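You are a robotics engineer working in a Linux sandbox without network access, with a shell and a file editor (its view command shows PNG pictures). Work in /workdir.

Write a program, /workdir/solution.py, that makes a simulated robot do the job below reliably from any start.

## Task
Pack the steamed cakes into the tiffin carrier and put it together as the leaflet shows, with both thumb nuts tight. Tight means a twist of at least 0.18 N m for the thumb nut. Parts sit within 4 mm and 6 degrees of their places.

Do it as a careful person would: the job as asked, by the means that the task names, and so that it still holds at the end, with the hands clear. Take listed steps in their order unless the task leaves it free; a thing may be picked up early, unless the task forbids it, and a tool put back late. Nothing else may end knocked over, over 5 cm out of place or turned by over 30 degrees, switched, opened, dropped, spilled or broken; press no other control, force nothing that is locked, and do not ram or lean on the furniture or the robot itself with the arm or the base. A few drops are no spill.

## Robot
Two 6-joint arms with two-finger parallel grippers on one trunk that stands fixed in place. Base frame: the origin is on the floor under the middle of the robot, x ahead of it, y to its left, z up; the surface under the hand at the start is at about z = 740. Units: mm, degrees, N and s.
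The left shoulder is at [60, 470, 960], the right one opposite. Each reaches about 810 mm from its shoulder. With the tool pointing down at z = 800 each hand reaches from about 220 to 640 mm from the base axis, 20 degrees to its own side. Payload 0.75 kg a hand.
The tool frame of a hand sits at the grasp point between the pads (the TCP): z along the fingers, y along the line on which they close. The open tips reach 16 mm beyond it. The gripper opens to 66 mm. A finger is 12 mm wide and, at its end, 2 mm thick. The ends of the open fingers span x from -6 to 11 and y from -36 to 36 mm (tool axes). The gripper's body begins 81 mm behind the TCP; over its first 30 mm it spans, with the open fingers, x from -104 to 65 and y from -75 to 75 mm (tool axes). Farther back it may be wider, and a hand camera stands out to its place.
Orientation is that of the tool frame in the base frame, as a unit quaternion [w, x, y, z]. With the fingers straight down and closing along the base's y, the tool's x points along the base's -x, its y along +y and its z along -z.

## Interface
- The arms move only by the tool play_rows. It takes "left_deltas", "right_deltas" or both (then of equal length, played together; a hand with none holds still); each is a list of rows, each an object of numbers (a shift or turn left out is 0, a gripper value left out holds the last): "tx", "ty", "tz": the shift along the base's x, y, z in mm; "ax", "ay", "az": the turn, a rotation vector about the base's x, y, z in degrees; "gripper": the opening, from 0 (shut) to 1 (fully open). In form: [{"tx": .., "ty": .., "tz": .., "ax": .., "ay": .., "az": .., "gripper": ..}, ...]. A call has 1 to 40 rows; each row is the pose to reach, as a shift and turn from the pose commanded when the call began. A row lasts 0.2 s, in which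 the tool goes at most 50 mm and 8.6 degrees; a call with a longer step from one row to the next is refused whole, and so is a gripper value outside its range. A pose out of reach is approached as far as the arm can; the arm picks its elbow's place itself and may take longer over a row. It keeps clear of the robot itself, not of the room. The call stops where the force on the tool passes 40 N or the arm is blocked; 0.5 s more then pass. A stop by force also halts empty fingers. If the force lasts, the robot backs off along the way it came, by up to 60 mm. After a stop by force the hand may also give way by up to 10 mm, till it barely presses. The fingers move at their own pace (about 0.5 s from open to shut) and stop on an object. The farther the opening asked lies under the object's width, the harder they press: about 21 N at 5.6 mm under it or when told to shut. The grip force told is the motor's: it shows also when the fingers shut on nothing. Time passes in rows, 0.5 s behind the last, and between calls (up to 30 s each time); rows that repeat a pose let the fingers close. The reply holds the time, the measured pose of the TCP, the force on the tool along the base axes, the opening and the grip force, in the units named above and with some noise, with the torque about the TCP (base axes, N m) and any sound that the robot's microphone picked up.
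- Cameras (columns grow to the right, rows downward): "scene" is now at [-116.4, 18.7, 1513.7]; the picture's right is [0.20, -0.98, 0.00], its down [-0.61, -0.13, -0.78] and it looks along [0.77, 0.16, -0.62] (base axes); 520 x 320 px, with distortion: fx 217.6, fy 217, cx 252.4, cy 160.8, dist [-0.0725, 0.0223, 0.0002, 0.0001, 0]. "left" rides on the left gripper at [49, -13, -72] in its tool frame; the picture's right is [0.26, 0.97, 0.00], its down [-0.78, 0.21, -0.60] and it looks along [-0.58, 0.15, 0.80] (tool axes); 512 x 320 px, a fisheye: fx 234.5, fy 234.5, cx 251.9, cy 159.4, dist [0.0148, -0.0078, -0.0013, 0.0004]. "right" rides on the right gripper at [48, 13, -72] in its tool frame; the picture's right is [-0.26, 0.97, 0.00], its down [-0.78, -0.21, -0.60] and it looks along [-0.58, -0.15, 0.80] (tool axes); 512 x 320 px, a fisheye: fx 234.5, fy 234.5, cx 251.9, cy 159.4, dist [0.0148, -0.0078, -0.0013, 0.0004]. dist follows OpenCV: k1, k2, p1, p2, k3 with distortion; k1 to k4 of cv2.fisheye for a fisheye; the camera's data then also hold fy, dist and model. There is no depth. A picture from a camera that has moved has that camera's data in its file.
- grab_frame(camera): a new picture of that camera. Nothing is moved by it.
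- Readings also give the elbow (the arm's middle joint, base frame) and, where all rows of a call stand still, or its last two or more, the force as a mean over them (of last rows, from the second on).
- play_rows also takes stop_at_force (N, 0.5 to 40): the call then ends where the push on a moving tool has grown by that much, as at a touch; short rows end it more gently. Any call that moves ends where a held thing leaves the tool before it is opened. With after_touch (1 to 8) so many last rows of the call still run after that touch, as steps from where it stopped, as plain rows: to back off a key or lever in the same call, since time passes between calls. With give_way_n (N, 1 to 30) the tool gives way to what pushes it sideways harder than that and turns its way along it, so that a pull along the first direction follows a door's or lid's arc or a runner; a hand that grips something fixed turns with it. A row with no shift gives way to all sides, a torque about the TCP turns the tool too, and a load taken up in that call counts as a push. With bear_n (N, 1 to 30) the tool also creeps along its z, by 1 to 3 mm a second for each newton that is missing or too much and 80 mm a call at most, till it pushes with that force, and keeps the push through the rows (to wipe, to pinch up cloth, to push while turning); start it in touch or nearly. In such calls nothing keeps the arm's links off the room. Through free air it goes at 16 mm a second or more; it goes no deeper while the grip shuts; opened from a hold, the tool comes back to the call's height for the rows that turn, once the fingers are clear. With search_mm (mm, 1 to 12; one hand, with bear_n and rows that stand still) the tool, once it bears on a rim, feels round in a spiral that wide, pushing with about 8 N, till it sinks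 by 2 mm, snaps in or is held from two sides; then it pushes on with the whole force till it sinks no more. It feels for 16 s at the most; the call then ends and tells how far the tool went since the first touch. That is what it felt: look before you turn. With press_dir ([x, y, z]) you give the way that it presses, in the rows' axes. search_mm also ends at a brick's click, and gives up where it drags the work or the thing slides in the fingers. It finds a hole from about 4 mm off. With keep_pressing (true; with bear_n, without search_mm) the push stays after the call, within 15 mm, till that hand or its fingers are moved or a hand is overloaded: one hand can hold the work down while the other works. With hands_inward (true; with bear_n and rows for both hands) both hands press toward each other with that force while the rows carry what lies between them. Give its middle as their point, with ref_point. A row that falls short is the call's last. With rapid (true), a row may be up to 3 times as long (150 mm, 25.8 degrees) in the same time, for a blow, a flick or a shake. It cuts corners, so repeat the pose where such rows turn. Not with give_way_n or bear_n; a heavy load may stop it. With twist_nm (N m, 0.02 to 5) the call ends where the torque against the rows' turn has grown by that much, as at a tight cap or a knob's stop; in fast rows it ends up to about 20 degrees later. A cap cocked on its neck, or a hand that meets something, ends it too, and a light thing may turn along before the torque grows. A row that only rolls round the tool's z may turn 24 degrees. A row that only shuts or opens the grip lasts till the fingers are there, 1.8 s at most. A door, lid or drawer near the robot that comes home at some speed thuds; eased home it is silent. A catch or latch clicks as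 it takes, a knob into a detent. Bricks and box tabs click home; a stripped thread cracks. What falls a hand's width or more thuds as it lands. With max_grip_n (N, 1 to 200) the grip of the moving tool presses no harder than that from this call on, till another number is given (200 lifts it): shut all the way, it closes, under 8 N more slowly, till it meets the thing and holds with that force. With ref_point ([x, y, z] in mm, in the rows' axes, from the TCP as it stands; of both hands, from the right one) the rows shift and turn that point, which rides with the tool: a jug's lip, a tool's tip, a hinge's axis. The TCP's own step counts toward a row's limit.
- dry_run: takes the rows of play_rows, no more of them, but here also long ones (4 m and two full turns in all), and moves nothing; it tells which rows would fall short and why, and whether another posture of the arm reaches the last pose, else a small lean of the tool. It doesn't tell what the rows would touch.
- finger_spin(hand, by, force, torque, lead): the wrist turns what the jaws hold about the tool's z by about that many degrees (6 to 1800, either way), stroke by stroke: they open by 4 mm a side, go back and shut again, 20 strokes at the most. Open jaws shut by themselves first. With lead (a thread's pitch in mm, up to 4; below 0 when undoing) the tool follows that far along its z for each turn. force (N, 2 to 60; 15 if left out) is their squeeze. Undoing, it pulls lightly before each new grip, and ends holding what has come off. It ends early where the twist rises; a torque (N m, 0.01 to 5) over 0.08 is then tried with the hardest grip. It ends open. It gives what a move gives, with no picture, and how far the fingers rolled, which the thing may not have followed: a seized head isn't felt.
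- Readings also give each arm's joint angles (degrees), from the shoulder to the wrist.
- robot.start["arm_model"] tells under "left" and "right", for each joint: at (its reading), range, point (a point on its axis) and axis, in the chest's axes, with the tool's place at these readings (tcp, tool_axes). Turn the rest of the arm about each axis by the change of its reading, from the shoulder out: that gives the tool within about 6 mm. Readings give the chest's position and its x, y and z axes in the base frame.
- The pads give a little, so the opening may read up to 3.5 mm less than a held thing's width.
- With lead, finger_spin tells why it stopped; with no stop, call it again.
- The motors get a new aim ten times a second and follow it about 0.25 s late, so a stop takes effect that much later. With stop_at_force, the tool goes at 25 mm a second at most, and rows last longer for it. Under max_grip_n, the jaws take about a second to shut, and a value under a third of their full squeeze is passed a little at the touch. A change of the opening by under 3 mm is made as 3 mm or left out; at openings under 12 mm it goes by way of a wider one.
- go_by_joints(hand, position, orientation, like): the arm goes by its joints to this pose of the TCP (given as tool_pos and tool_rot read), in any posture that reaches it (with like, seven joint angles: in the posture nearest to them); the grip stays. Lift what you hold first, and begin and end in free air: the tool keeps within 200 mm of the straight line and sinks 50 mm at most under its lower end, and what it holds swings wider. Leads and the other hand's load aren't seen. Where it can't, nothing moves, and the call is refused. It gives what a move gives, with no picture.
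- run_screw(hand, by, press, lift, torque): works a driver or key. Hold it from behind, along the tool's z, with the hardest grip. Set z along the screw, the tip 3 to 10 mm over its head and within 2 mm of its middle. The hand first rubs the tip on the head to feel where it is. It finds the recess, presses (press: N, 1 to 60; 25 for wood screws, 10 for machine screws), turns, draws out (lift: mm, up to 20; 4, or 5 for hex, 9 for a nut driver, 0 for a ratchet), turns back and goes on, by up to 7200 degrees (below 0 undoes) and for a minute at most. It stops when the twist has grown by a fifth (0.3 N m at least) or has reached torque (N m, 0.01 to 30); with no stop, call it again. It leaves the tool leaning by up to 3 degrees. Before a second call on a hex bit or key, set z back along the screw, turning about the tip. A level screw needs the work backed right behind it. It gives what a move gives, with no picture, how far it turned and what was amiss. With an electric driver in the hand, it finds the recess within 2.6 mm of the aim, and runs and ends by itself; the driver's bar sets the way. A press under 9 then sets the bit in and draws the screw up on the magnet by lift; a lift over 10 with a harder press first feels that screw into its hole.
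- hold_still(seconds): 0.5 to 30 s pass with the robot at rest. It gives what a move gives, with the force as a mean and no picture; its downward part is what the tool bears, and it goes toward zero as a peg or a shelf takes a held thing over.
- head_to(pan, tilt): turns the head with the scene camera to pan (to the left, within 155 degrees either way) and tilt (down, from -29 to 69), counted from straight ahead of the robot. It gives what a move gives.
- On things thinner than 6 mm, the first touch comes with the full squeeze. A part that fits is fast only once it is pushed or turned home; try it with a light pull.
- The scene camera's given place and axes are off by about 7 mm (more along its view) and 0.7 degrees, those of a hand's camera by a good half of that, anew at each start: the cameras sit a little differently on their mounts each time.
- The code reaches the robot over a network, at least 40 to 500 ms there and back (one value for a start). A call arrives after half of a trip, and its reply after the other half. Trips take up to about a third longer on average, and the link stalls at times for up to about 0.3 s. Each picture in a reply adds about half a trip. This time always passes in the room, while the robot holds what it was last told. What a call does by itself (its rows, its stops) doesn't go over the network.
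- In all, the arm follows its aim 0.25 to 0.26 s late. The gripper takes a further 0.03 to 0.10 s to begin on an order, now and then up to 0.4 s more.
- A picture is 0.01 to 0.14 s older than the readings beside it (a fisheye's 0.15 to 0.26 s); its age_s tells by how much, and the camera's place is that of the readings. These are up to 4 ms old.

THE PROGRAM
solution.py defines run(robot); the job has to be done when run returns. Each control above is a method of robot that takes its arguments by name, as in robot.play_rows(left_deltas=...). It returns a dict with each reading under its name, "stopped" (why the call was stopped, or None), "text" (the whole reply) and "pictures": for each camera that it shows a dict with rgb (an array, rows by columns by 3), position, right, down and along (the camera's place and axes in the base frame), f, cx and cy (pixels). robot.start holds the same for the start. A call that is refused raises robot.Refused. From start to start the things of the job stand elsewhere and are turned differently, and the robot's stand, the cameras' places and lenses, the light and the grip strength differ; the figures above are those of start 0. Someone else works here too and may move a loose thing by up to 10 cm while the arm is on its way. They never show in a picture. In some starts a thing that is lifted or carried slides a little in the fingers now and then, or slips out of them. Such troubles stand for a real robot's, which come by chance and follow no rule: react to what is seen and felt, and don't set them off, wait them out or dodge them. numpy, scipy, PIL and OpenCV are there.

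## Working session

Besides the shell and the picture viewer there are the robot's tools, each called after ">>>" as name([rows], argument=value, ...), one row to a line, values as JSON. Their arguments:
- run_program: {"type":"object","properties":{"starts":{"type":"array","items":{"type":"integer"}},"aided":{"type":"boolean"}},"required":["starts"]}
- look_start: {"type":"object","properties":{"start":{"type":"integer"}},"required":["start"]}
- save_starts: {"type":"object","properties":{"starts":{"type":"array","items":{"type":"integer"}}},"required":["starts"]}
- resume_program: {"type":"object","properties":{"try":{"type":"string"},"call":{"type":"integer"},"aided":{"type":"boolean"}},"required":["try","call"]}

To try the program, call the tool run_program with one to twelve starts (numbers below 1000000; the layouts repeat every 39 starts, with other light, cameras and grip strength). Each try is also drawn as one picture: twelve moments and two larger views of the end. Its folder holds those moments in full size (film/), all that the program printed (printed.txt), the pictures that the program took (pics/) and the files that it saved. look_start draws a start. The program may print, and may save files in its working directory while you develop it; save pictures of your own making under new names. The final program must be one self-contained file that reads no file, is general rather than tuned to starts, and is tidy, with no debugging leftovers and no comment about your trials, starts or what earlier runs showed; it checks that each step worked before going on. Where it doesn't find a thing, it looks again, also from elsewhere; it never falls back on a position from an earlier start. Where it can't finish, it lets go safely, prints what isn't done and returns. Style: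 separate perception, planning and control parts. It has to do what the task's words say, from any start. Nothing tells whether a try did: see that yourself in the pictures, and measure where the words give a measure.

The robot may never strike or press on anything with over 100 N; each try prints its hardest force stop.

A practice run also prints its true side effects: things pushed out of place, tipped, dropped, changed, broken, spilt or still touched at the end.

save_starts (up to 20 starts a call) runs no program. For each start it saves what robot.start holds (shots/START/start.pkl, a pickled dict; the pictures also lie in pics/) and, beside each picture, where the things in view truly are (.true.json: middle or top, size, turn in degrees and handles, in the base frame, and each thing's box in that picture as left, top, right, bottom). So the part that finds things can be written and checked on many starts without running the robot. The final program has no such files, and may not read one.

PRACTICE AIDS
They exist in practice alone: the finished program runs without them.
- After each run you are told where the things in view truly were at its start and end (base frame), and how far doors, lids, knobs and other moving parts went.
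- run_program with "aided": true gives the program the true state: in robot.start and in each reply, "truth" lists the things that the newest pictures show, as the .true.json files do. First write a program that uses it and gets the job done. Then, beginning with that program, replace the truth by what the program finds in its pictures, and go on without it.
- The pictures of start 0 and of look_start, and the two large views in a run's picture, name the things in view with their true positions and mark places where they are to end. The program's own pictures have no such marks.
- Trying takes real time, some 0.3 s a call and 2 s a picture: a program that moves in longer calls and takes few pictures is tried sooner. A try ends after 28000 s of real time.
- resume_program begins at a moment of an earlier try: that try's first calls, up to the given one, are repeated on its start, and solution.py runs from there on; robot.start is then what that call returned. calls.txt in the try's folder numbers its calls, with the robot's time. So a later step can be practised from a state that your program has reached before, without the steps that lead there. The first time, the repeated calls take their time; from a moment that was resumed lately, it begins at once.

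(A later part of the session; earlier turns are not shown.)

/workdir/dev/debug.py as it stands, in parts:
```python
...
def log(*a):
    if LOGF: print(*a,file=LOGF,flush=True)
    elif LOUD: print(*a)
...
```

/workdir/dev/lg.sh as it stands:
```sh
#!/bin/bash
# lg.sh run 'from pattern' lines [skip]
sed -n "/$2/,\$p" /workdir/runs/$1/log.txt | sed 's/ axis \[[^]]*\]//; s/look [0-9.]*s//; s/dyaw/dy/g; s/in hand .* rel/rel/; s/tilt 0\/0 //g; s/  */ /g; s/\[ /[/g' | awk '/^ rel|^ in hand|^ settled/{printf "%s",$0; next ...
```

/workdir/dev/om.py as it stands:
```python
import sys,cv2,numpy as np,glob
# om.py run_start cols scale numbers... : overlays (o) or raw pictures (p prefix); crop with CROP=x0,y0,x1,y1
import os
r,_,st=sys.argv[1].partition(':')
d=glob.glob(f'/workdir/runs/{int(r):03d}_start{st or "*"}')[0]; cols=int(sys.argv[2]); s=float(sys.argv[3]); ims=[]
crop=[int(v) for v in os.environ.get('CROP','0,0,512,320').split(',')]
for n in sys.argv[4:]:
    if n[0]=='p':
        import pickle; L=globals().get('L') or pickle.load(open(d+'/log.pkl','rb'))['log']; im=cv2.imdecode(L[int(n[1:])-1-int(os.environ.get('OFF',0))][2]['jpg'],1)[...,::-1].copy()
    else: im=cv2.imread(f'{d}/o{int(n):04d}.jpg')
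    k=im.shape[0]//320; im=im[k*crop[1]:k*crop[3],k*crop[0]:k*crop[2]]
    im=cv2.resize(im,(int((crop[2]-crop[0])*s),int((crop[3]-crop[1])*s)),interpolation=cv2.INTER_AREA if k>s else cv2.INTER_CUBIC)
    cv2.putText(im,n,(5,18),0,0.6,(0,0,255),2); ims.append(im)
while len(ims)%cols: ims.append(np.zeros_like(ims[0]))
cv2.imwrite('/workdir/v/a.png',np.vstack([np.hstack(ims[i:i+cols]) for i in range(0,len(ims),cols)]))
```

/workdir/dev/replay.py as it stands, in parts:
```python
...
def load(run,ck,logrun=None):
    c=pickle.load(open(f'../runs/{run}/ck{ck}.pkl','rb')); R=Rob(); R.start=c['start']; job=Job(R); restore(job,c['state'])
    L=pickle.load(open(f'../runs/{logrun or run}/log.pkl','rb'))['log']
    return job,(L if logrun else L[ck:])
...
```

```bash
cd /workdir; dev/lg.sh 030_start232 'put the green pan' 75 | cut -c1-210
```

```text
== put the green pan on the frame [10] t=37
 PLAN green pan [632. 401.2 749. ] yaw -90.6 tilt 0.0 left pick -> seat [605. 182.8 765. ] yaw 89.3 tilt 0.0 cost 3.6 lean 30>30 (0.2s)
 [13] t=49 green pan 724 0.89 true[8 -2 0] dy -0;  settled [0.2 -0.5 0.4 0.1 -0.1 -0.2]
 TAKE green pan True gap 3.5
 [18] t=56 green pan 667 0.87 true[7 -2 0] tilt 1/1 dy -0;  in hand [-19.2 61. 35.9] gap 3.2
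 PLAN green pan [632.4 400.9 774.8] yaw -89.5 tilt 1.2 left held -> seat [605.2 182.5 765. ] yaw -90.7 tilt 0.0 cost 1.8 lean 30>30 (0.0s)
 -- fit [18]
 [20] t=60 frame 73 0.89 true[5 -3 0] dy -1; green pan 666 0.84 true[5 -3 0] dy -1; BAD [('handle', 26, 0.42)] rel [1.7 -2.4 199.9] yaw 0.2 tilt 0.3 F [0.5, -0.8, -1.8]
 [22] t=63 frame 66 0.92 true[5 -3 0] dy -1; green pan 669 0.84 true[6 -4 1] dy -1;  rel [1. 0.5 149.6] yaw -0.2 tilt 0.3 F [7.3, -5.5, -0.2] settled [-0.5 -0.2 0.5 -0.1 0.1 0.3]
 [27] t=78 frame 88 0.82 true[5 -3 0] dy -1; green pan 665 0.86 true[5 -3 1] dy -0;  rel [-0.8 0.7 133.5] yaw 0.3 tilt 0.5 F [0.0, 0.4, -2.7]
 [30] t=93 frame 130 0.70 true[5 -3 0] dy -0; green pan 646 0.87 true[5 -4 0] dy -0;  rel [-0.1 -0.8 115.9] yaw 0.1 tilt 0.3 F [3.2, -2.2, -2.7]
 [31] stopped: stopped in row 14 (left hand): the held thing left the tool; the commanded pose is now the measured one
PRINT Trying again: the left arm was stopped: stopped in row 14 (left hand): the held thing left the tool; the commanded pose is now the measured one.
 [36] t=106 BAD [('frame', 263, 0.14), ('green cake', 56, 0.34)]
 FOUND green pan [597.3 189.7 765.6] yaw -90.0 tilt 0.4 true[6 -4 1] dy -1
 PLAN green pan [597.3 189.7 765.6] yaw -90.0 tilt 0.4 left pick -> seat [605.4 181.2 765. ] yaw 89.5 tilt 0.0 cost 3.3 lean 30>30 (0.2s)
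 [38] t=110 green pan 697 0.84 true[6 -4 0] dy -1; BAD [('frame', 142, 0.03)] settled [-0.4 0.1 1.4 -0.1 0.2 0.3]
 TAKE green pan True gap 3.5
 [42] t=116 green pan 631 0.83 true[5 -4 0] dy -0; BAD [('frame', 125, 0.08)] in hand [-20.1 60.5 37.9] gap 3.5
 PLAN green pan [596.1 191.2 790.7] yaw -89.3 tilt 0.1 left held -> seat [605.4 181.2 765. ] yaw -90.5 tilt 0.0 cost 1.5 lean 30>30 (0.0s)
 -- fit [42]
 [44] t=121 frame 73 0.03 true[14 -12 0] dy -2; green pan 658 0.85 true[6 -5 0] dy -1;  rel [-0.5 0.4 199.2] yaw 0.9 tilt 0.3 F [-0.8, 1.2, -3.5]
 [46] t=124 frame 67 0.06 true[14 -12 0] dy -2; green pan 664 0.87 true[6 -5 0] dy -0;  rel [-1.5 -0.3 149.9] yaw 0.3 tilt 0.4 F [-4.4, 3.9, -3.3] settled [0.3 -0.8 0.4 -0.2 0.1 -0.2]
 [50] t=138 frame 68 0.01 true[14 -12 0] dy -3; green pan 674 0.87 true[5 -5 1] tilt 3/2 dy -1;  rel [0.3 4. 140.8] yaw 0.5 tilt 2.5 F [4.8, -2.5, -0.2]
 [52] t=140 frame 67 0.04 true[14 -12 0] dy -3; green pan 670 0.84 true[5 -4 0] tilt 2/1 dy -1;  rel [-1.8 2.4 147.2] yaw 0.7 tilt 1.8 F [-2.4, 1.0, -4.0] settled [-0.7 -0.6 0.5 0.1 0. -0. ]
 [57] t=155 frame 67 0.03 true[14 -12 0] dy -3; green pan 678 0.87 true[5 -5 1] tilt 2/2 dy -0;  rel [1.7 1.2 141.6] yaw 0.4 tilt 2.0 F [-2.0, 0.2, 0.6]
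 [59] t=157 frame 64 0.03 true[14 -12 0] dy -3; green pan 672 0.87 true[6 -5 0] tilt 2/2 dy -0;  rel [0.5 -0.1 146.2] yaw 0.4 tilt 1.8 F [-1.3, 1.5, -3.7] settled [0.4 -0.7 1.1 -0.1 -0.1 0. ]
 [64] t=173 frame 66 0.02 true[15 -12 0] dy -3; green pan 685 0.87 true[5 -5 1] tilt 2/2 dy -0;  rel [0.4 1.9 139.8] yaw 0.5 tilt 2.3 F [4.3, -2.3, 0.3]
 [66] t=175 frame 65 0.00 true[15 -12 0] dy -3; green pan 670 0.86 true[5 -4 1] tilt 1/1 dy -0;  rel [0.6 2.1 148.3] yaw 0.1 tilt 1.4 F [7.7, -5.7, -1.1] settled [-0.3 1.1 -0.7 0.2 0.2 0.2]
 [71] t=190 frame 66 0.03 true[15 -12 0] dy -3; green pan 691 0.88 true[5 -5 0] tilt 3/2 dy -1;  rel [1.5 1.9 139.5] yaw 0.7 tilt 2.6 F [3.6, -2.4, -0.8]
 [73] t=191 frame 61 0.03 true[15 -12 0] dy -3; green pan 671 0.86 true[5 -5 1] tilt 1/1 dy 0;  rel [-0.8 0.5 147.6] yaw 0.5 tilt 1.0 F [-1.2, 0.8, -2.4] settled [0.3 -1.4 0.3 -0.1 -0.2 0.1]
 [78] t=208 frame 62 0.05 true[15 -13 0] dy -3; green pan 681 0.87 true[5 -5 0] tilt 1/1 dy 0;  rel [-0.9 0.5 140.3] yaw 0.5 tilt 1.4 F [6.4, -3.8, 0.9]
PRINT Trying again: the green pan does not go down the rods.
 PLAN green pan [606. 182.1 889.3] yaw -89.9 tilt 1.4 left held -> park [643.6 461.3 749. ] yaw -45.0 tilt 0.0 cost 7.3 lean 27>26 (0.1s)
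 [82] t=215 green pan 676 0.91 true[8 -4 2] tilt 1/1 dy -1;  in hand [-16.4 61. 39.7] gap 3.0 settled [0.2 0. 0.1 0. 0. 0. ]
 [87] t=222 green pan 616 0.89 true[8 -4 0] dy -1; BAD [('frame', 31, 0.29)]
 PLAN green pan [643.1 460.2 749. ] yaw -44.6 tilt 0.0 left pick -> seat [605.2 181. 765. ] yaw 89.6 tilt 0.0 cost 4.2 lean 30>30 (0.1s)
 [89] t=224 green pan 753 0.88 true[8 -4 0] dy -1; BAD [('frame', 40, 0.17)] settled [-0.2 0.3 2.1 0.2 -0. 0.3]
 TAKE green pan True gap 3.2
 [93] t=230 green pan 654 0.90 true[8 -4 1] tilt 1/1 dy -1;  in hand [-19.7 60.9 37.7] gap 3.2
 PLAN green pan [641.8 462.1 775.7] yaw -43.2 tilt 1.0 left held -> seat [605.3 181. 765. ] yaw -90.4 tilt 0.0 cost 1.8 lean 30>30 (0.0s)
 -- fit [93]
 [95] t=234 frame 73 0.19 true[15 -13 0] dy -3; green pan 659 0.85 true[5 -6 0] dy -0;  rel [1.6 -3.1 198.9] yaw 0.1 tilt 0.2 F [2.6, -2.3, -1.6]
 [97] t=237 frame 65 0.03 true[15 -13 0] dy -3; green pan 656 0.87 true[5 -6 0] dy -1;  rel [-1.2 -0. 149.4] yaw 0.4 tilt 0.3 F [3.9, -1.4, -1.1] settled [-0.5 0.2 -0. 0.1 0.1 0. ]
 [102] t=252 frame 111 0.86 true[5 -5 0] dy -0; green pan 677 0.87 true[5 -5 0] tilt 3/3 dy -1;  rel [10.7 14.2 138.8] yaw -2.5 tilt 2.9 F [1.7, -1.0, 1.1]
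 [104] t=254 frame 99 0.87 true[6 -5 0] dy -0; green pan 660 0.74 true[6 -5 1] tilt 1/1 dy -1;  rel [9.6 12.2 146.7] yaw -3.0 tilt 1.2 F [3.8, -2.5, -1.5] settled [1.1 0.7 -0.6 -0. -0. 0.1]
 [109] t=269 frame 62 0.98 true[6 -4 0] dy -0; green pan 665 0.87 true[6 -5 1] tilt 4/4 dy -0; BAD [('handle', 28, 0.43)] rel [-3.2 -0.6 136.7] yaw 1.2 tilt 4.2 F [-2.3, 1.5, -1.5]
 [111] t=271 frame 61 0.97 true[6 -3 0] dy -0; green pan 671 0.86 true[5 -5 0] tilt 4/5 dy -0;  rel [-2. -1.9 145.1] yaw 1.3 tilt 4.4 F [3.0, -1.8, -2.5] settled [-1.1 -0.5 0.3 0.2 0.1 -0.2]
 [116] t=286 frame 86 0.76 true[7 -4 0] dy -0; green pan 656 0.87 true[5 -5 0] tilt 1/1 dy -0;  rel [-0.8 -1.7 132.4] yaw 0.1 tilt 0.7 F [-0.5, -0.4, -3.3]
 [119] t=302 frame 117 0.53 true[8 -4 0] dy 0; green pan 655 0.85 true[5 -5 0] tilt 1/1 dy -0;  rel [-0.4 -3.4 115.4] yaw -0.3 tilt 0.7 F [-2.9, 0.3, -2.3]
 [121] t=306 frame 131 0.74 true[7 -4 0] dy -0; green pan 662 0.84 true[6 -4 1] dy -0;  rel [1.3 0.7 16.9] yaw -0.0 tilt 0.1 F [-3.4, 1.8, -1.4]
 THREADED settled [1.8 0.7 0.8 -0.1 -0.2 -0.1]
 [124] t=309 frame 127 0.82 true[6 -4 0] dy -0; green pan 641 0.85 true[6 -4 1] dy -0; 
 SITS green pan off [0.7 0.8 1.2] tilt 0.3 true[6 -4 1] dy -0
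== bring the frame within reach [124] t=309
 SITE [592.2 475. 749. ] yaw -87.3 tilt 0.0 move [0. 285. 0.] reach [534.7 540.5] blockers ['pink pan'] (2.8s)
 PLAN pink pan [477.9 382.9 749. ] yaw -91.5 tilt 0.0 left pick -> park [442.1 342.7 749. ] yaw -120.0 tilt 0.0 cost 7.8 lean 0>0 (0.3s)
 PLAN pink pan [477.9 382.9 749. ] yaw -91.5 tilt 0.0 left pick -> park [442.1 342.7 749. ] yaw -120.0 tilt 0.0 cost 7.8 lean 0>0 (0.3s)
 [126] t=317 pink pan 590 0.89 true[7 -3 0] dy -1;  settled [-0.6 -0.8 1.2 0.2 0.1 0.1]
 TAKE pink pan True gap 4.1
 [130] t=324 pink pan 562 0.89 true[7 -3 0] dy -0;  in hand [0.7 -60.2 43.5] gap 4.1
 PLAN pink pan [477.9 382.7 777.1] yaw -91.2 tilt 0.1 left held -> park [442.4 372.6 749. ] yaw -120.0 tilt 0.0 cost 7.7 lean 1>1 (0.1s)
 [132] t=327 pink pan 564 0.88 true[6 -3 0] dy -0; BAD [('green cake', 28, 0.39)] in hand [0.7 -60.1 43.6] gap 4.1 settled [-0. 0.4 0.2 0.1 -0.1 -0.1]
 [137] t=334 pink pan 585 0.89 true[7 -4 0] dy -1; 
 SITE [591.9 474.3 749. ] yaw -87.3 tilt 0.0 move [0. 285. -0.] reach [534.4 540.2] blockers [] (1.1s)
 [139] t=341 green pan 714 0.90 true[6 -4 1] dy -0;  settled [0.1 -0.6 0.6 -0.1 0. 0.2]
 TAKE green pan True gap 4.3
 [143] t=348 frame 128 0.77 true[5 -5 0] dy -1; green pan 599 0.91 true[6 -4 0] tilt 0/1 dy -1;  rel [-1.7 -0.3 17.4] yaw 0.2 tilt 0.4 F [5.3, -8.3, -1.3]
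 [145] t=351 frame 126 0.78 true[6 -4 0] dy -1; green pan 594 0.89 true[6 -5 1] tilt 0/1 dy -1;  rel [-1.6 -0.4 18. ] yaw -0.1 tilt 0.4 F [2.8, -4.5, -2.9]
 [147] t=354 frame 130 0.75 true[7 -5 0] dy -1; green pan 597 0.89 true[7 -4 1] tilt 0/1 dy -0;  rel [-1.7 0.3 17.7] yaw -0.2 tilt 0.5 F [4.4, -5.9, -2.2]
 [149] t=358 frame 133 0.79 true[7 -3 0] dy -1; green pan 601 0.89 true[7 -4 1] tilt 1/1 dy -1; BAD [('pink pan', 71, 0.39)] rel [-1.6 0.7 17.8] yaw -0.8 tilt 0.5 F [4.1, -6.0, -2.3]
 [151] t=360 frame 130 0.78 true[7 -4 0] dy -0; green pan 604 0.87 true[8 -4 2] dy -0;  rel [-1.4 0.6 17.6] yaw -0.8 tilt 0.5 F [2.4, -4.2, -2.4]
 [153] t=363 frame 130 0.79 true[7 -4 0] dy -0; green pan 610 0.86 true[7 -4 1] dy -1;  rel [-1.4 0.1 17.3] yaw -0.6 tilt 0.2 F [1.8, -3.8, -1.7] settled [0.2 0.5 0.3 0.2 -0.2 0.1]
 [157] t=367 frame 153 0.78 true[8 -4 0] dy -0; green pan 604 0.86 true[7 -4 1] tilt 1/0 dy 0; 
 SITE [593.5 456.6 749. ] yaw -88.3 tilt 0.0 move [0. 0. 0.] reach [534.9 543.2] blockers [] (0.1s)
```

```bash
cd /workdir; grep -H SITS runs/030_*/log.txt | grep cake | grep -E '/1[0-9]' | cut -c1-160; echo; grep -ohE "frame [0-9]+ 0\.[0-2][0-9] true\[[^]]*\]" runs/030_*/log.txt runs/025_*/log.txt | sort -k2,2n | awk '{printf "%s; ", $0}' | sed 's/frame //g; s/true//g' | cut -c1-2500
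```

```text
runs/030_start214/log.txt:   SITS pink cake off [ 0.4 -0.   1.1] tilt 1.1 true[-2  1 -1] tilt 1/13
runs/030_start219/log.txt:   SITS pink cake off [ 0.3 -0.6  0.7] tilt 0.7 true[-2  2 -2] tilt 1/13
runs/030_start229/log.txt:   SITS pink cake off [-0.7  0.7  2.5] tilt 1.4 true[ 1 -5  0] tilt 1/12

0 0.00 [ 0 -4  0]; 0 0.00 [ 0 -4  0]; 0 0.00 [ 0 -4  0]; 0 0.00 [ 0 -4  0]; 0 0.00 [ 1 -2  0]; 0 0.00 [ 1 -2  0]; 0 0.00 [ 13 -13   0]; 0 0.00 [ 13 -13   0]; 0 0.00 [ 16 -10   0]; 0 0.00 [ 2 -1  0]; 0 0.00 [ 3 -1  0]; 0 0.00 [ 4 -1  0]; 0 0.00 [ 7 -8  0]; 0 0.00 [ 7 -8  0]; 0 0.00 [ 9 -1  0]; 0 0.00 [-1  3  0]; 0 0.00 [-1  3  0]; 0 0.00 [-4  2  0]; 0 0.00 [-4  2  0]; 0 0.00 [-5  1  0]; 0 0.00 [-6  3  0]; 0 0.00 [-6  3  0]; 0 0.00 [-6  3  0]; 0 0.00 [-6  3  0]; 0 0.00 [0 0 0]; 0 0.00 [0 0 0]; 0 0.00 [0 2 0]; 0 0.00 [0 3 0]; 0 0.00 [12  0  0]; 0 0.00 [12  1  0]; 0 0.00 [12  1  0]; 0 0.00 [12 -1  0]; 0 0.00 [2 0 0]; 0 0.00 [2 0 0]; 0 0.00 [3 1 0]; 0 0.00 [3 1 0]; 1 0.00 [ 1 -3  0]; 4 0.00 [ 9 -1  0]; 4 0.00 [-5  1  0]; 5 0.20 [12  0  0]; 7 0.14 [12  1  0]; 7 0.29 [0 2 0]; 14 0.21 [3 1 0]; 17 0.29 [12  1  0]; 43 0.26 [145 205   6]; 49 0.00 [145 205   6]; 61 0.03 [ 15 -12   0]; 62 0.05 [ 15 -13   0]; 64 0.03 [ 14 -12   0]; 65 0.00 [ 15 -12   0]; 65 0.03 [ 15 -13   0]; 66 0.02 [ 15 -12   0]; 66 0.03 [ 15 -12   0]; 67 0.03 [ 14 -12   0]; 67 0.04 [ 14 -12   0]; 67 0.06 [ 14 -12   0]; 68 0.01 [ 14 -12   0]; 73 0.03 [ 14 -12   0]; 73 0.19 [ 15 -13   0]; 75 0.07 [145 205   6]; 94 0.14 [145 205   6]; 
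```

```bash
cd /workdir; dev/lg.sh 030_start225 'screw a thumb nut on' 200 | grep -v "STROKE\|nut \[.* in tool" | awk '/screw a thumb/{n++} n==2' | head -60 | cut -c1-190
```

```text
== screw a thumb nut on [529] t=1213
 PLAN nut [303.7 100.8 749. ] yaw 0.0 tilt 0.0 left pick -> seat [503.1 172.8 923. ] yaw -90.6 tilt 0.0 cost 6.0 lean 0>0 (0.3s)
 [531] t=1219 nut 85 0.95 true[4 -1 0] tilt 0/0; 
 TAKE nut False gap 46.2
 PLAN none nut
 [533] t=1224 nut 38 0.95 true[2 -1 0] tilt 171/0; 
PRINT Trying again: no hand can move the nut.
 PLAN none nut
 [535] t=1227 nut 35 0.89 true[2 -1 0] tilt 171/0; 
 PLAN none nut
 [537] t=1230 nut 44 0.77 true[2 0 0] tilt 171/0; 
 PLAN none nut
 [539] t=1234 nut 44 0.55 true[3 0 0] tilt 171/0; 
 PLAN none nut
 [541] t=1236 nut 41 0.88 true[5 -1 0] tilt 171/0; 
 PLAN none nut
 [543] t=1240 nut 46 0.87 true[5 0 0] tilt 171/0; 
 PLAN none nut
 [545] t=1244 nut 38 0.82 true[5 0 0] tilt 171/0; 
 PLAN none nut
 [547] t=1247 nut 36 0.75 true[6 0 0] tilt 171/0; BAD [('pink pan', 37, 0.32)]
 PLAN none nut
 [549] t=1250 nut 33 0.82 true[6 0 0] tilt 171/0; BAD [('pink pan', 140, 0.28)]
 PLAN none nut
 [551] t=1255 nut 45 0.80 true[6 0 0] tilt 171/0; 
 PLAN none nut
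 [553] t=1258 nut 40 0.90 true[5 0 0] tilt 171/0; 
 PLAN none nut
 [555] t=1260 nut 43 0.84 true[5 0 0] tilt 171/0; 
 PLAN none nut
 [557] t=1263 nut 45 0.87 true[5 0 0] tilt 171/0; 
 PLAN none nut
 [559] t=1266 nut 38 0.71 true[5 0 1] tilt 171/0; 
 PLAN nut [306.6 102.1 764. ] yaw -173.4 tilt 171.1 left pick -> park [353.6 32.5 761.8] yaw -120.0 tilt 90.0 cost 140.9 lean 39>45 (4.3s)
 [561] t=1274 nut 70 0.77 true[5 1 1] tilt 171/0; 
 TAKE nut False gap 37.2
 PLAN nut [304.4 102. 749. ] yaw 0.0 tilt 0.0 left pick -> seat [503.9 171.5 923. ] yaw -90.4 tilt 0.0 cost 6.9 lean 0>0 (0.2s)
 [563] t=1280 nut 86 0.91 true[6 -1 0] tilt 0/0;  settled [0. -1.5 1.5 -0.3 0. 0.1]
 TAKE nut True gap 24.8
 [567] t=1286 nut 64 1.00 true[6 -1 1] tilt 1/1; BAD [('board', 174, 0.3)] in hand [1.2 0.3 23.2] gap 24.8
 PLAN nut [304.2 102.9 777.2] yaw -45.1 tilt 0.8 left held -> seat [503.9 171.6 923. ] yaw -90.3 tilt 0.0 cost 3.5 lean 0>1 (0.0s)
 -- fit [567]
 [569] t=1291 frame 235 0.86 true[4 -2 0] dy -0; nut 63 0.84 true[5 -1 1] tilt 0/1;  rel [77.6 -1.5 206. ] yaw 0.4 tilt 0.5 F [-5.8, 4.2, -2.9]
 [571] t=1293 frame 209 0.86 true[5 -2 0] dy -0; nut 63 0.81 true[5 -1 1] tilt 0/0;  rel [77.6 0.6 192.4] yaw 0.0 tilt 0.1 F [5.3, -3.9, -0.8] settled [0.4 -0.5 0.5 -0.1 -0.2 0. ]
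 [576] t=1308 frame 171 0.87 true[5 -2 0] dy -0; nut 64 0.72 true[5 -2 0] tilt 0/0;  rel [76.3 1. 182.6] yaw -0.1 tilt 0.3 F [0.2, -0.1, -0.6]
 THREADED settled [-0.1 0.8 -0. 0.2 -0.1 0.1]
 -- __enter__ [578]
 [580] t=1313 frame 173 0.86 true[5 -1 0] dy -0; nut 95 0.89 true[5 -1 1] tilt 0/0; 
 [582] t=1316 frame 197 0.79 true[5 -1 0] dy -1; nut 103 0.85 true[5 -1 1] tilt 0/0; 
 [604] t=1353 frame 291 0.76 true[4 -1 0] dy 0; nut 89 0.82 true[4 -1 0] tilt 0/0; 
 [625] t=1388 frame 288 0.73 true[4 -1 0] dy -0; nut 91 0.87 true[4 -1 0] tilt 0/0; 
 [630] t=1396 frame 279 0.76 true[4 -1 0] dy -0; nut 90 0.86 true[4 -1 0] tilt 0/0; 
 [647] t=1425 frame 287 0.77 true[4 -1 0] dy -0; nut 98 0.74 true[4 -1 0] tilt 0/0; 
 [662] stopped: stopped in row 4 (left hand): the torque grew by the amount asked; the commanded pose is now the measured one
 [664] t=1453 frame 147 0.87 true[4 -1 0] dy -0; nut 94 0.85 true[4 -1 1] tilt 0/0; 
== tighten the thumb nuts [666] t=1459
 -- __enter__ [666]
 [668] t=1460 frame 174 0.90 true[4 -1 0] dy -0; nut 92 0.91 true[4 -1 1] tilt 0/0; 
 [670] t=1463 frame 168 0.86 true[4 -1 0] dy -0; nut 103 0.85 true[4 -1 1] tilt 0/0; 
 [677] t=1477 frame 197 0.81 true[4 -1 0] dy -0; nut 93 0.86 true[4 -1 1] tilt 0/0; 
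```

```bash
cd /workdir; cat > dev/t28.py <<'EOF'
import pickle,sys
for run in sys.argv[2:]:
    d=pickle.load(open(f'/workdir/runs/{run}/log.pkl','rb')); last=None; print(run)
    for n,(k,a,r) in enumerate(d['log']):
        c=[(tuple(int(v) for v in x['centre']),x.get('tilt',0)) for x in r.get('truth') or [] if x['name'].startswith(sys.argv[1]) and 'cake' in x['name'] and x['centre'][2]>780]
        if c and c!=last: print('  ',n+1,c); last=c
EOF
python3 dev/t28.py pink 030_start214 030_start219 030_start229
```

```text
030_start214
   223 [((377, 622, 792), 18)]
   225 [((500, 212, 957), 26)]
   227 [((502, 217, 945), 26)]
   229 [((503, 216, 902), 26)]
   231 [((501, 216, 901), 26)]
   232 [((502, 214, 902), 26)]
   233 [((502, 214, 893), 25)]
   234 [((504, 214, 891), 13)]
   242 [((504, 214, 891), 13), ((309, -189, 796), 0)]
   244 [((504, 214, 891), 13), ((324, -107, 799), 1)]
   246 [((504, 214, 891), 13)]
   256 [((504, 214, 891), 13), ((328, -105, 796), 0)]
   258 [((504, 214, 891), 13), ((505, 198, 995), 16)]
   259 [((504, 214, 891), 13), ((516, 269, 954), 1)]
   261 [((504, 214, 891), 13), ((517, 267, 941), 1)]
   263 [((504, 214, 891), 13), ((516, 267, 900), 1)]
   265 [((504, 214, 891), 13), ((519, 266, 888), 0)]
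   266 [((504, 214, 891), 13), ((518, 267, 888), 0)]
   285 [((505, 214, 891), 13), ((518, 267, 888), 0)]
   304 [((505, 215, 891), 13), ((518, 267, 888), 0)]
   356 [((505, 215, 891), 13), ((519, 267, 888), 0)]
   357 [((505, 215, 891), 13), ((518, 267, 888), 0)]
   368 [((505, 216, 891), 13), ((518, 267, 888), 0)]
   372 [((505, 216, 891), 13), ((518, 268, 888), 0)]
   376 [((504, 216, 891), 13), ((518, 268, 888), 0)]
   380 [((504, 216, 891), 13), ((517, 268, 888), 0)]
   398 [((504, 216, 891), 13), ((516, 268, 888), 0)]
   400 [((504, 216, 891), 13), ((517, 268, 888), 0)]
   401 [((504, 216, 891), 13), ((516, 268, 888), 0)]
   420 [((503, 217, 891), 13), ((516, 268, 888), 0)]
   430 [((504, 217, 891), 13), ((516, 268, 888), 0)]
   446 [((504, 218, 892), 13), ((516, 269, 888), 1)]
   447 [((504, 217, 892), 13), ((516, 269, 888), 0)]
   451 [((504, 218, 894), 15), ((516, 269, 889), 2)]
   514 [((504, 218, 894), 14), ((516, 269, 889), 2)]
   535 [((506, 217, 894), 14), ((517, 269, 889), 2)]
   543 [((505, 216, 891), 2), ((517, 269, 889), 2)]
   544 [((505, 216, 891), 2), ((516, 269, 889), 2)]
   548 [((505, 216, 891), 2), ((517, 269, 889), 2)]
   549 [((505, 216, 891), 2), ((516, 269, 889), 2)]
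   552 [((505, 216, 891), 2), ((517, 269, 889), 2)]
   553 [((505, 216, 890), 2), ((516, 269, 889), 2)]
   556 [((505, 216, 890), 2), ((517, 269, 889), 2)]
   565 [((505, 216, 890), 1), ((517, 269, 889), 1)]
   579 [((505, 216, 890), 1), ((517, 269, 888), 1)]
   582 [((505, 216, 889), 1), ((517, 269, 888), 1)]
   583 [((504, 216, 889), 1), ((516, 269, 888), 1)]
   585 [((504, 216, 889), 1), ((517, 269, 888), 1)]
   590 [((505, 216, 889), 1), ((517, 269, 888), 1)]
   606 [((504, 216, 889), 1), ((516, 269, 888), 1)]
   608 [((504, 216, 889), 0), ((516, 269, 888), 0)]
   619 [((503, 216, 889), 0), ((516, 269, 888), 0)]
   620 [((503, 216, 888), 0), ((516, 269, 888), 0)]
   623 [((503, 216, 889), 0), ((516, 269, 888), 0)]
   624 [((503, 216, 888), 0), ((516, 268, 888), 0)]
   625 [((503, 216, 888), 0), ((516, 269, 888), 0)]
   629 [((503, 216, 888), 0), ((516, 268, 888), 0)]
   630 [((503, 215, 888), 0), ((516, 268, 888), 0)]
   634 [((503, 216, 888), 0), ((516, 269, 888), 0)]
   661 [((502, 216, 888), 0), ((515, 269, 888), 0)]
   667 [((502, 216, 888), 0), ((514, 269, 888), 0)]
030_start219
   286 [((677, 632, 796), 0)]
   288 [((615, 434, 968), 27)]
   289 [((569, 355, 954), 1)]
   291 [((566, 354, 942), 2)]
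   293 [((567, 353, 900), 2)]
   295 [((567, 353, 889), 1)]
   296 [((567, 353, 888), 0)]
   304 [((567, 353, 888), 0), ((460, -131, 797), 0)]
   306 [((567, 353, 888), 0), ((428, -107, 799), 2)]
   308 [((567, 353, 888), 0)]
   321 [((567, 353, 888), 0), ((427, -106, 796), 0)]
   323 [((567, 353, 888), 0), ((582, 286, 964), 32)]
   324 [((567, 353, 888), 0), ((579, 402, 960), 1)]
   326 [((567, 353, 888), 0), ((578, 401, 945), 1)]
   328 [((567, 353, 888), 0), ((578, 403, 904), 1)]
   330 [((567, 353, 888), 0), ((580, 404, 892), 13)]
   331 [((567, 353, 888), 0), ((580, 404, 891), 13)]
   332 [((567, 353, 888), 0), ((580, 405, 891), 13)]
   352 [((567, 353, 888), 0), ((581, 405, 891), 13)]
   366 [((567, 353, 888), 0), ((580, 405, 891), 13)]
   390 [((567, 353, 888), 0), ((580, 405, 888), 0)]
   393 [((568, 353, 888), 0), ((580, 405, 888), 0)]
   444 [((567, 353, 888), 0), ((580, 405, 888), 0)]
   445 [((568, 353, 888), 0), ((580, 405, 888), 0)]
   448 [((568, 353, 888), 0), ((581, 405, 888), 0)]
   452 [((567, 353, 888), 0), ((580, 405, 888), 0)]
   453 [((568, 353, 888), 0), ((580, 405, 888), 0)]
   456 [((568, 354, 888), 0), ((581, 406, 888), 0)]
   473 [((568, 355, 888), 0), ((582, 406, 888), 0)]
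   474 [((568, 354, 888), 0), ((582, 406, 888), 0)]
   477 [((568, 355, 888), 0), ((582, 406, 888), 0)]
   482 [((568, 355, 888), 0), ((581, 407, 888), 0)]
   486 [((568, 355, 888), 0), ((582, 407, 888), 0)]
   494 [((567, 355, 888), 0), ((581, 407, 888), 0)]
   502 [((568, 356, 888), 0), ((582, 407, 888), 0)]
   507 [((567, 356, 888), 0), ((582, 407, 888), 0)]
   511 [((567, 356, 888), 0), ((582, 408, 888), 0)]
   523 [((567, 357, 888), 0), ((581, 408, 888), 0)]
   545 [((567, 357, 889), 0), ((581, 409, 888), 0)]
   546 [((567, 357, 889), 1), ((581, 409, 888), 1)]
   549 [((567, 357, 889), 1), ((582, 409, 888), 1)]
   550 [((567, 357, 890), 1), ((582, 409, 889), 1)]
   565 [((567, 357, 890), 1), ((582, 409, 888), 1)]
   566 [((567, 357, 890), 1), ((582, 409, 889), 1)]
   577 [((567, 357, 889), 1), ((582, 409, 888), 1)]
   579 [((567, 357, 890), 1), ((582, 409, 889), 1)]
   581 [((566, 357, 890), 1), ((581, 409, 888), 1)]
   582 [((565, 357, 889), 1), ((581, 408, 888), 1)]
   583 [((565, 357, 890), 1), ((581, 408, 889), 1)]
   584 [((565, 357, 889), 1), ((581, 408, 888), 1)]
   585 [((565, 357, 890), 1), ((581, 408, 888), 1)]
   586 [((565, 357, 890), 1), ((581, 408, 889), 1)]
   595 [((565, 356, 890), 1), ((581, 408, 889), 1)]
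   603 [((565, 356, 890), 1), ((580, 408, 889), 1)]
   604 [((565, 356, 890), 1), ((581, 408, 889), 1)]
   624 [((564, 356, 890), 1), ((580, 407, 889), 1)]
   626 [((564, 356, 890), 1), ((581, 407, 889), 1)]
   628 [((565, 356, 890), 1), ((581, 407, 889), 1)]
   629 [((564, 356, 889), 1), ((581, 407, 888), 1)]
   630 [((565, 356, 889), 1), ((581, 407, 888), 1)]
   636 [((565, 355, 889), 1), ((581, 407, 888), 1)]
   658 [((565, 355, 888), 0), ((581, 407, 888), 0)]
   680 [((564, 355, 888), 0), ((581, 407, 888), 0)]
   684 [((564, 355, 888), 0), ((581, 406, 888), 0)]
   685 [((564, 354, 888), 0), ((580, 406, 888), 0)]
   690 [((563, 354, 888), 0), ((580, 406, 888), 0)]
   694 [((564, 354, 888), 0), ((581, 405, 888), 0)]
   699 [((564, 353, 888), 0), ((581, 405, 888), 0)]
   704 [((564, 354, 888), 0), ((581, 405, 888), 0)]
   717 [((563, 354, 888), 0), ((581, 405, 888), 0)]
   718 [((563, 354, 888), 0), ((580, 406, 888), 0)]
   723 [((562, 355, 888), 0), ((578, 407, 888), 0)]
   736 [((562, 355, 888), 0), ((577, 407, 888), 0)]
   737 [((562, 355, 888), 0), ((578, 407, 888), 0)]
   743 [((561, 355, 888), 0), ((577, 407, 888), 0)]
   744 [((560, 355, 888), 0), ((577, 407, 888), 0)]
   748 [((560, 355, 888), 0), ((576, 407, 888), 0)]
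030_start229
   275 [((634, 623, 791), 17)]
   276 [((632, 623, 791), 17)]
   277 [((538, 244, 972), 19)]
   278 [((478, 184, 947), 17)]
   280 [((480, 182, 939), 16)]
   282 [((480, 179, 897), 16)]
   284 [((480, 180, 897), 16)]
   285 [((479, 180, 897), 16)]
   286 [((478, 178, 891), 13)]
   287 [((479, 177, 891), 12)]
   296 [((479, 177, 891), 12), ((484, -187, 798), 0)]
   298 [((479, 177, 891), 12), ((422, 65, 799), 1)]
   300 [((479, 177, 891), 12)]
   312 [((479, 177, 891), 12), ((426, 68, 797), 0)]
   314 [((479, 177, 891), 12), ((494, 233, 956), 2)]
   316 [((479, 177, 891), 12), ((494, 230, 945), 1)]
   317 [((479, 177, 891), 12), ((494, 231, 945), 1)]
   318 [((479, 177, 891), 12), ((493, 231, 903), 1)]
   320 [((479, 177, 891), 12), ((493, 231, 891), 1)]
   321 [((479, 177, 891), 12), ((493, 231, 888), 0)]
   340 [((479, 179, 888), 0), ((493, 231, 888), 0)]
   341 [((479, 178, 888), 0), ((493, 231, 888), 0)]
   360 [((480, 178, 888), 0), ((493, 231, 888), 0)]
   393 [((479, 178, 888), 0), ((493, 231, 888), 0)]
   394 [((480, 178, 888), 0), ((493, 231, 888), 0)]
   405 [((479, 178, 888), 0), ((493, 231, 888), 0)]
   409 [((479, 179, 888), 0), ((493, 231, 888), 0)]
   426 [((479, 179, 888), 0), ((493, 232, 888), 0)]
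   451 [((479, 179, 888), 0), ((492, 232, 888), 0)]
   454 [((479, 179, 888), 0), ((493, 232, 888), 0)]
   455 [((479, 179, 888), 0), ((492, 232, 888), 0)]
   505 [((479, 180, 888), 0), ((492, 232, 888), 0)]
   506 [((479, 179, 889), 1), ((492, 232, 888), 1)]
   508 [((479, 179, 888), 0), ((493, 232, 888), 0)]
   509 [((479, 179, 888), 0), ((492, 232, 888), 0)]
   510 [((479, 177, 889), 1), ((492, 231, 888), 1)]
   562 [((479, 177, 890), 1), ((492, 231, 888), 1)]
   566 [((478, 177, 890), 1), ((492, 231, 888), 1)]
   583 [((478, 177, 890), 1), ((492, 231, 889), 1)]
   591 [((477, 177, 890), 1), ((491, 231, 889), 1)]
   595 [((478, 177, 890), 1), ((492, 230, 889), 1)]
   599 [((477, 177, 890), 1), ((492, 230, 889), 1)]
   600 [((477, 177, 890), 1), ((492, 230, 888), 1)]
   604 [((477, 177, 889), 1), ((492, 230, 888), 1)]
   605 [((477, 177, 890), 1), ((492, 230, 888), 1)]
   607 [((477, 177, 890), 1), ((491, 230, 888), 1)]
   608 [((477, 177, 889), 1), ((491, 230, 888), 1)]
   616 [((477, 177, 889), 1), ((492, 230, 888), 1)]
   624 [((477, 177, 889), 1), ((491, 230, 888), 1)]
   633 [((477, 177, 889), 1), ((492, 230, 888), 1)]
   634 [((477, 177, 889), 0), ((492, 230, 888), 0)]
   635 [((477, 176, 888), 0), ((492, 230, 888), 0)]
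   637 [((477, 176, 888), 0), ((491, 230, 888), 0)]
   641 [((477, 176, 888), 0), ((491, 229, 888), 0)]
   642 [((476, 176, 888), 0), ((491, 230, 888), 0)]
   654 [((476, 176, 888), 0), ((491, 229, 888), 0)]
   665 [((475, 176, 888), 0), ((490, 229, 888), 0)]
   666 [((475, 176, 888), 0), ((491, 229, 888), 0)]
   679 [((476, 176, 888), 0), ((491, 230, 888), 0)]
   680 [((476, 177, 888), 0), ((491, 230, 888), 0)]
   685 [((475, 177, 888), 0), ((490, 230, 888), 0)]
   686 [((475, 178, 888), 0), ((490, 231, 888), 0)]
   696 [((475, 178, 888), 0), ((489, 231, 888), 0)]
   701 [((474, 178, 888), 0), ((489, 231, 888), 0)]
```

```bash
cd /workdir; f(){ awk -v a=$2 -v b=$3 '{ if (match($0,/\[[0-9]+\] t=/)) {n=substr($0,RSTART+1,RLENGTH-5)+0} if(n>=a&&n<=b) print }' runs/$1/log.txt | sed 's/look [0-9.]*s//; s/  */ /g' | cut -c1-200; }; f 030_start214 217 236; echo; f 030_start219 324 333; echo; f 030_start229 269 288; cd dev; python3 om.py 030:214 3 1.0 219 223 225 229 231 234
```

```text
 [218] t=464 pink cake inf 1.00 true[0 2 1] tilt 20/17; 
 FOUND pink cake [388.4 624.9 746. ] yaw -179.4 tilt 20.3 true[0 2 1] tilt 20/17
 TAKE pink cake False gap 60.0
 PLAN pink cake [388.4 624.9 746. ] yaw -179.4 tilt 20.3 left pick -> seat [501.7 214.8 869.9] yaw 87.3 tilt 0.3 cost 4.2 lean 11>11 (0.4s)
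 [220] t=469 pink cake 110 0.62 true[-1 1 1] tilt 21/17; 
 settled [ 0.7 -0.2 0.6 0.2 -0.3 -0. ]
 TAKE pink cake True gap 36.1
 [224] t=477 pink cake 60 0.40 true[ 1 -2 -1] tilt 20/18; 
 in hand [-1.3 -2. 33. ] axis [ 11.1 -2.2 -56.2] gap 35.3
 PLAN pink cake [384.5 620.4 772.9] yaw 16.4 tilt 20.2 left held -> seat [501.6 215.1 869.6] yaw 67.3 tilt 0.2 cost 3.0 lean 9>11 (0.1s)
 -- fit [224]
 [226] t=482 frame 569 0.82 true[-3 0 0] tilt 0/0 dyaw 0; pink cake 58 0.41 true[ 1 0 -2] tilt 0/26; 
 in hand [-1.4 -1.9 32.9] axis [ 11.2 -2.3 -56.1] gap 35.3 rel [ 31.2 0.6 187. ] yaw 169.5 tilt 0.4 F [-3.3, 1.7, -1.4]
 [228] t=484 frame 631 0.85 true[-3 -1 0] tilt 0/0 dyaw 0; pink cake 57 0.47 true[ 0 1 -3] tilt 0/26; 
 in hand [-1.4 -1.8 32.8] axis [ 11.1 -2.4 -56.2] gap 35.3 rel [ 25.5 0. 174.4] yaw 170.0 tilt 0.4 F [-5.9, 2.7, -1.7]
 [230] t=487 frame 633 0.80 true[-2 -1 0] tilt 0/0 dyaw 0; pink cake 58 0.29 true[ 0 0 -2] tilt 0/26; 
 in hand [-1.4 -1.8 32.8] axis [ 11.1 -2.4 -56.2] gap 35.3 rel [ 26.8 1.1 132.3] yaw 170.2 tilt 0.1 F [2.3, -1.3, 0.0]
 settled [ 1. -0.6 -0.2 -0.2 -0.4 0.2]
 settled [-0.1 -0. 0. 0.1 0.1 -0. ]
 [236] t=495 frame 739 0.91 true[-2 -1 0] tilt 0/0 dyaw 0; pink cake 98 0.77 true[-2 1 -1] tilt 1/13; 
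 SITS pink cake off [ 0.4 -0. 1.1] tilt 1.1 true[-2 1 -1] tilt 1/13
== put a pink cake in the pink pan [236] t=495
 PLAN pink cake [ 306.2 -191.4 749. ] yaw -0.0 tilt 0.0 right pick -> park [ 322.5 -105.6 749. ] yaw 180.0 tilt 0.0 cost 7.4 lean 0>0 (1.0s)

 [325] t=702 frame 406 0.78 true[-4 1 0] tilt 0/0 dyaw -0; pink cake 70 0.04 true[-2 4 -3] tilt 1/1; 
 in hand [-7.5 0.9 25.4] axis [ 30.8 0.4 -48.3] gap 35.5 rel [-25.9 0.9 189.2] yaw 9.8 tilt 0.5 F [4.6, -1.7, 0.9]
 [327] t=704 frame 501 0.74 true[-4 2 0] tilt 0/0 dyaw -0; pink cake 63 0.32 true[-2 4 -3] tilt 0/1; 
 in hand [-7.5 0.9 25.4] axis [ 30.8 0.4 -48.3] gap 35.5 rel [-24.6 0.3 174.2] yaw 9.9 tilt 0.1 F [-8.5, 2.8, -3.4]
 [329] t=706 frame 449 0.70 true[-4 2 0] tilt 0/0 dyaw -0; pink cake 69 0.20 true[-2 4 -3] tilt 0/1; 
 in hand [-7.4 0.9 25.4] axis [ 30.8 0.4 -48.3] gap 35.5 rel [-26.4 0.2 133.3] yaw 10.1 tilt 0.2 F [-4.6, 0.9, -0.3]
 settled [-1. 0.6 0.8 0.1 -0.1 0.2]
 settled [-0.2 -0.5 -0.2 -0.3 -0. 0.2]
 [333] t=712 frame 670 0.78 true[-4 2 0] tilt 0/0 dyaw -0; pink cake 111 0.55 true[-2 2 -2] tilt 1/13; 
 SITS pink cake off [ 0.3 -0.6 0.7] tilt 0.7 true[-2 2 -2] tilt 1/13
== put the cover on [333] t=712
 PLAN cover [462.7 18. 749. ] yaw -90.1 tilt 0.0 left pick -> seat [569.3 381.7 915. ] yaw 74.9 tilt 0.0 cost 4.5 lean 24>24 (0.1s)

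 [270] t=725 pink cake 106 0.61 true[ 5 -2 5] tilt 0/16; 
 settled [ 1. -0.8 -0.3 0.1 -0.2 -0.1]
 TAKE pink cake True gap 37.8
 [276] t=739 pink cake 55 0.33 true[5 0 4] tilt 0/17; 
 in hand [-1.7 -0.9 30.4] axis [ 11.1 -0.1 -56.2] gap 37.4
 PLAN pink cake [636.7 622.8 775.9] yaw -135.0 tilt 0.3 left held -> seat [480.7 173.5 869.5] yaw 65.8 tilt 0.2 cost 4.7 lean 12>11 (0.1s)
 -- fit [276]
 [279] t=751 frame 651 0.87 true[ 0 -4 0] tilt 0/0 dyaw -0; pink cake 55 0.33 true[ 1 -7 3] tilt 0/17; 
 in hand [-1.7 -0.9 30.3] axis [ 11.1 -0.1 -56.2] gap 37.4 rel [ 23.4 -1.9 182.3] yaw 169.6 tilt 0.5 F [-7.0, 4.1, -2.9]
 [281] t=754 frame 656 0.88 true[ 0 -4 0] tilt 0/0 dyaw 0; pink cake 54 0.37 true[ 3 -7 3] tilt 1/16; 
 in hand [-2.6 -1.9 30.3] axis [ 10. -1.1 -56.4] gap 37.4 rel [ 24.2 2.5 174.5] yaw 170.0 tilt 1.2 F [-4.4, 3.0, -2.0]
 [283] t=757 frame 660 0.84 true[ 0 -4 0] tilt 0/0 dyaw 0; pink cake 56 0.20 true[ 2 -7 4] tilt 0/16; 
 in hand [-2.6 -1.9 30.3] axis [ 10. -1.1 -56.4] gap 37.4 rel [ 26.9 2.7 132.7] yaw 169.9 tilt 0.4 F [0.2, 0.0, -1.7]
 settled [ 0.6 -0.3 -0.3 -0. -0.2 0.1]
 settled [0. 0. 0. 0. 0. 0.][ WARN:0@0.009] global loadsave.cpp:275 findDecoder imread_('/workdir/runs/030_start214/o0219.jpg'): can't open/read file: check file path/integrity
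Traceback (most recent call last):
  File "/workdir/dev/om.py", line 11, in <module>
    k=im.shape[0]//320; im=im[k*crop[1]:k*crop[3],k*crop[0]:k*crop[2]]
      ^^^^^^^^
AttributeError: 'NoneType' object has no attribute 'shape'
```

```bash
cd /workdir/dev; cat om.py; python3 om.py 030:214 3 0.5 220 224 226 230 236; cp ../v/a.png ../v/b.png;  python3 om.py 030:219 3 0.5 325 327 329 333; python3 -c "
import cv2,numpy as np
a=cv2.imread('/workdir/v/b.png'); b=cv2.imread('/workdir/v/a.png'); print(a.shape,b.shape); cv2.imwrite('/workdir/v/a.png',np.vstack([a,b]))"
```

```text
import sys,cv2,numpy as np,glob
# om.py run_start cols scale numbers... : overlays (o) or raw pictures (p prefix); crop with CROP=x0,y0,x1,y1
import os
r,_,st=sys.argv[1].partition(':')
d=glob.glob(f'/workdir/runs/{int(r):03d}_start{st or "*"}')[0]; cols=int(sys.argv[2]); s=float(sys.argv[3]); ims=[]
crop=[int(v) for v in os.environ.get('CROP','0,0,512,320').split(',')]
for n in sys.argv[4:]:
    if n[0]=='p':
        import pickle; L=globals().get('L') or pickle.load(open(d+'/log.pkl','rb'))['log']; im=cv2.imdecode(L[int(n[1:])-1-int(os.environ.get('OFF',0))][2]['jpg'],1)[...,::-1].copy()
    else: im=cv2.imread(f'{d}/o{int(n):04d}.jpg')
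    k=im.shape[0]//320; im=im[k*crop[1]:k*crop[3],k*crop[0]:k*crop[2]]
    im=cv2.resize(im,(int((crop[2]-crop[0])*s),int((crop[3]-crop[1])*s)),interpolation=cv2.INTER_AREA if k>s else cv2.INTER_CUBIC)
    cv2.putText(im,n,(5,18),0,0.6,(0,0,255),2); ims.append(im)
while len(ims)%cols: ims.append(np.zeros_like(ims[0]))
cv2.imwrite('/workdir/v/a.png',np.vstack([np.hstack(ims[i:i+cols]) for i in range(0,len(ims),cols)]))
(320, 768, 3) (320, 768, 3)
```

View /workdir/v/a.png

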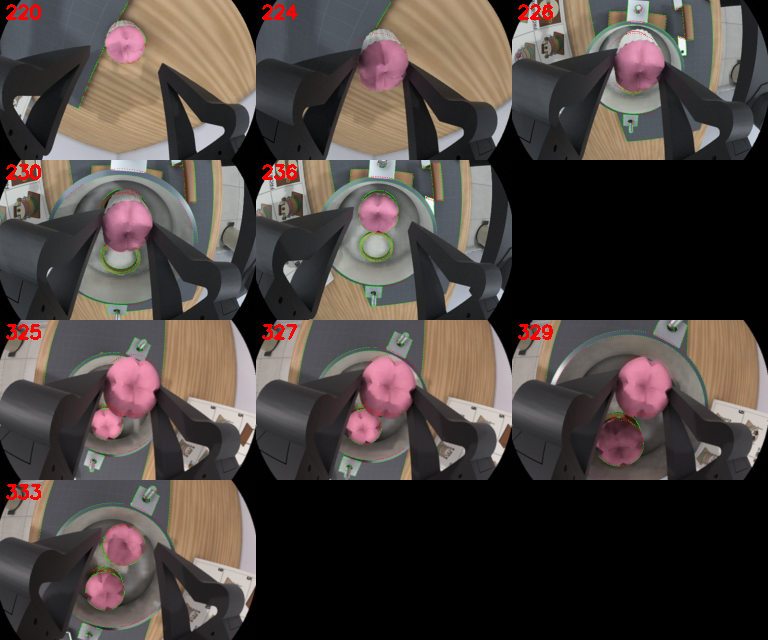

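```bash
cd /workdir/dev; CROP=160,0,380,220 python3 om.py 030:214 4 1.5 220 226 230 236; cp ../v/a.png ../v/b.png;  CROP=160,0,380,220 python3 om.py 030:219 4 1.5 322 325 329 333; cp ../v/a.png ../v/c.png; CROP=160,0,380,220 python3 om.py 030:229 4 1.5 270 276 283 289; python3 -c "
import cv2,numpy as np
cv2.imwrite('/workdir/v/a.png',np.vstack([cv2.imread('/workdir/v/%s.png'%k) for k in 'bca']))"; cd ..;  f(){ awk -v a=$2 -v b=$3 '{ if (match($0,/\[[0-9]+\] t=/)) {n=substr($0,RSTART+1,RLENGTH-5)+0} if(n>=a&&n<=b) print }' runs/$1/log.txt | sed 's/look [0-9.]*s//; s/  */ /g' | cut -c1-200; }; f 030_start219 313 323
```

```text
 [316] t=683 pink cake 103 0.85 true[-5 1 0] tilt 0/0; 
 settled [ 0.9 0. -2.1 0.1 0.1 0.2]
 TAKE pink cake True gap 37.0
 [322] t=692 pink cake 72 0.47 true[-5 1 -1] tilt 1/0; 
 in hand [-7.5 0.9 25.4] axis [ 30.8 0.4 -48.3] gap 36.9
 PLAN pink cake [ 422.2 -104.7 776.5] yaw 105.0 tilt 0.5 left held -> seat [576. 407.2 869.2] yaw -95.1 tilt 0.0 cost 8.4 lean 32>33 (0.0s)
 -- fit [322]
```

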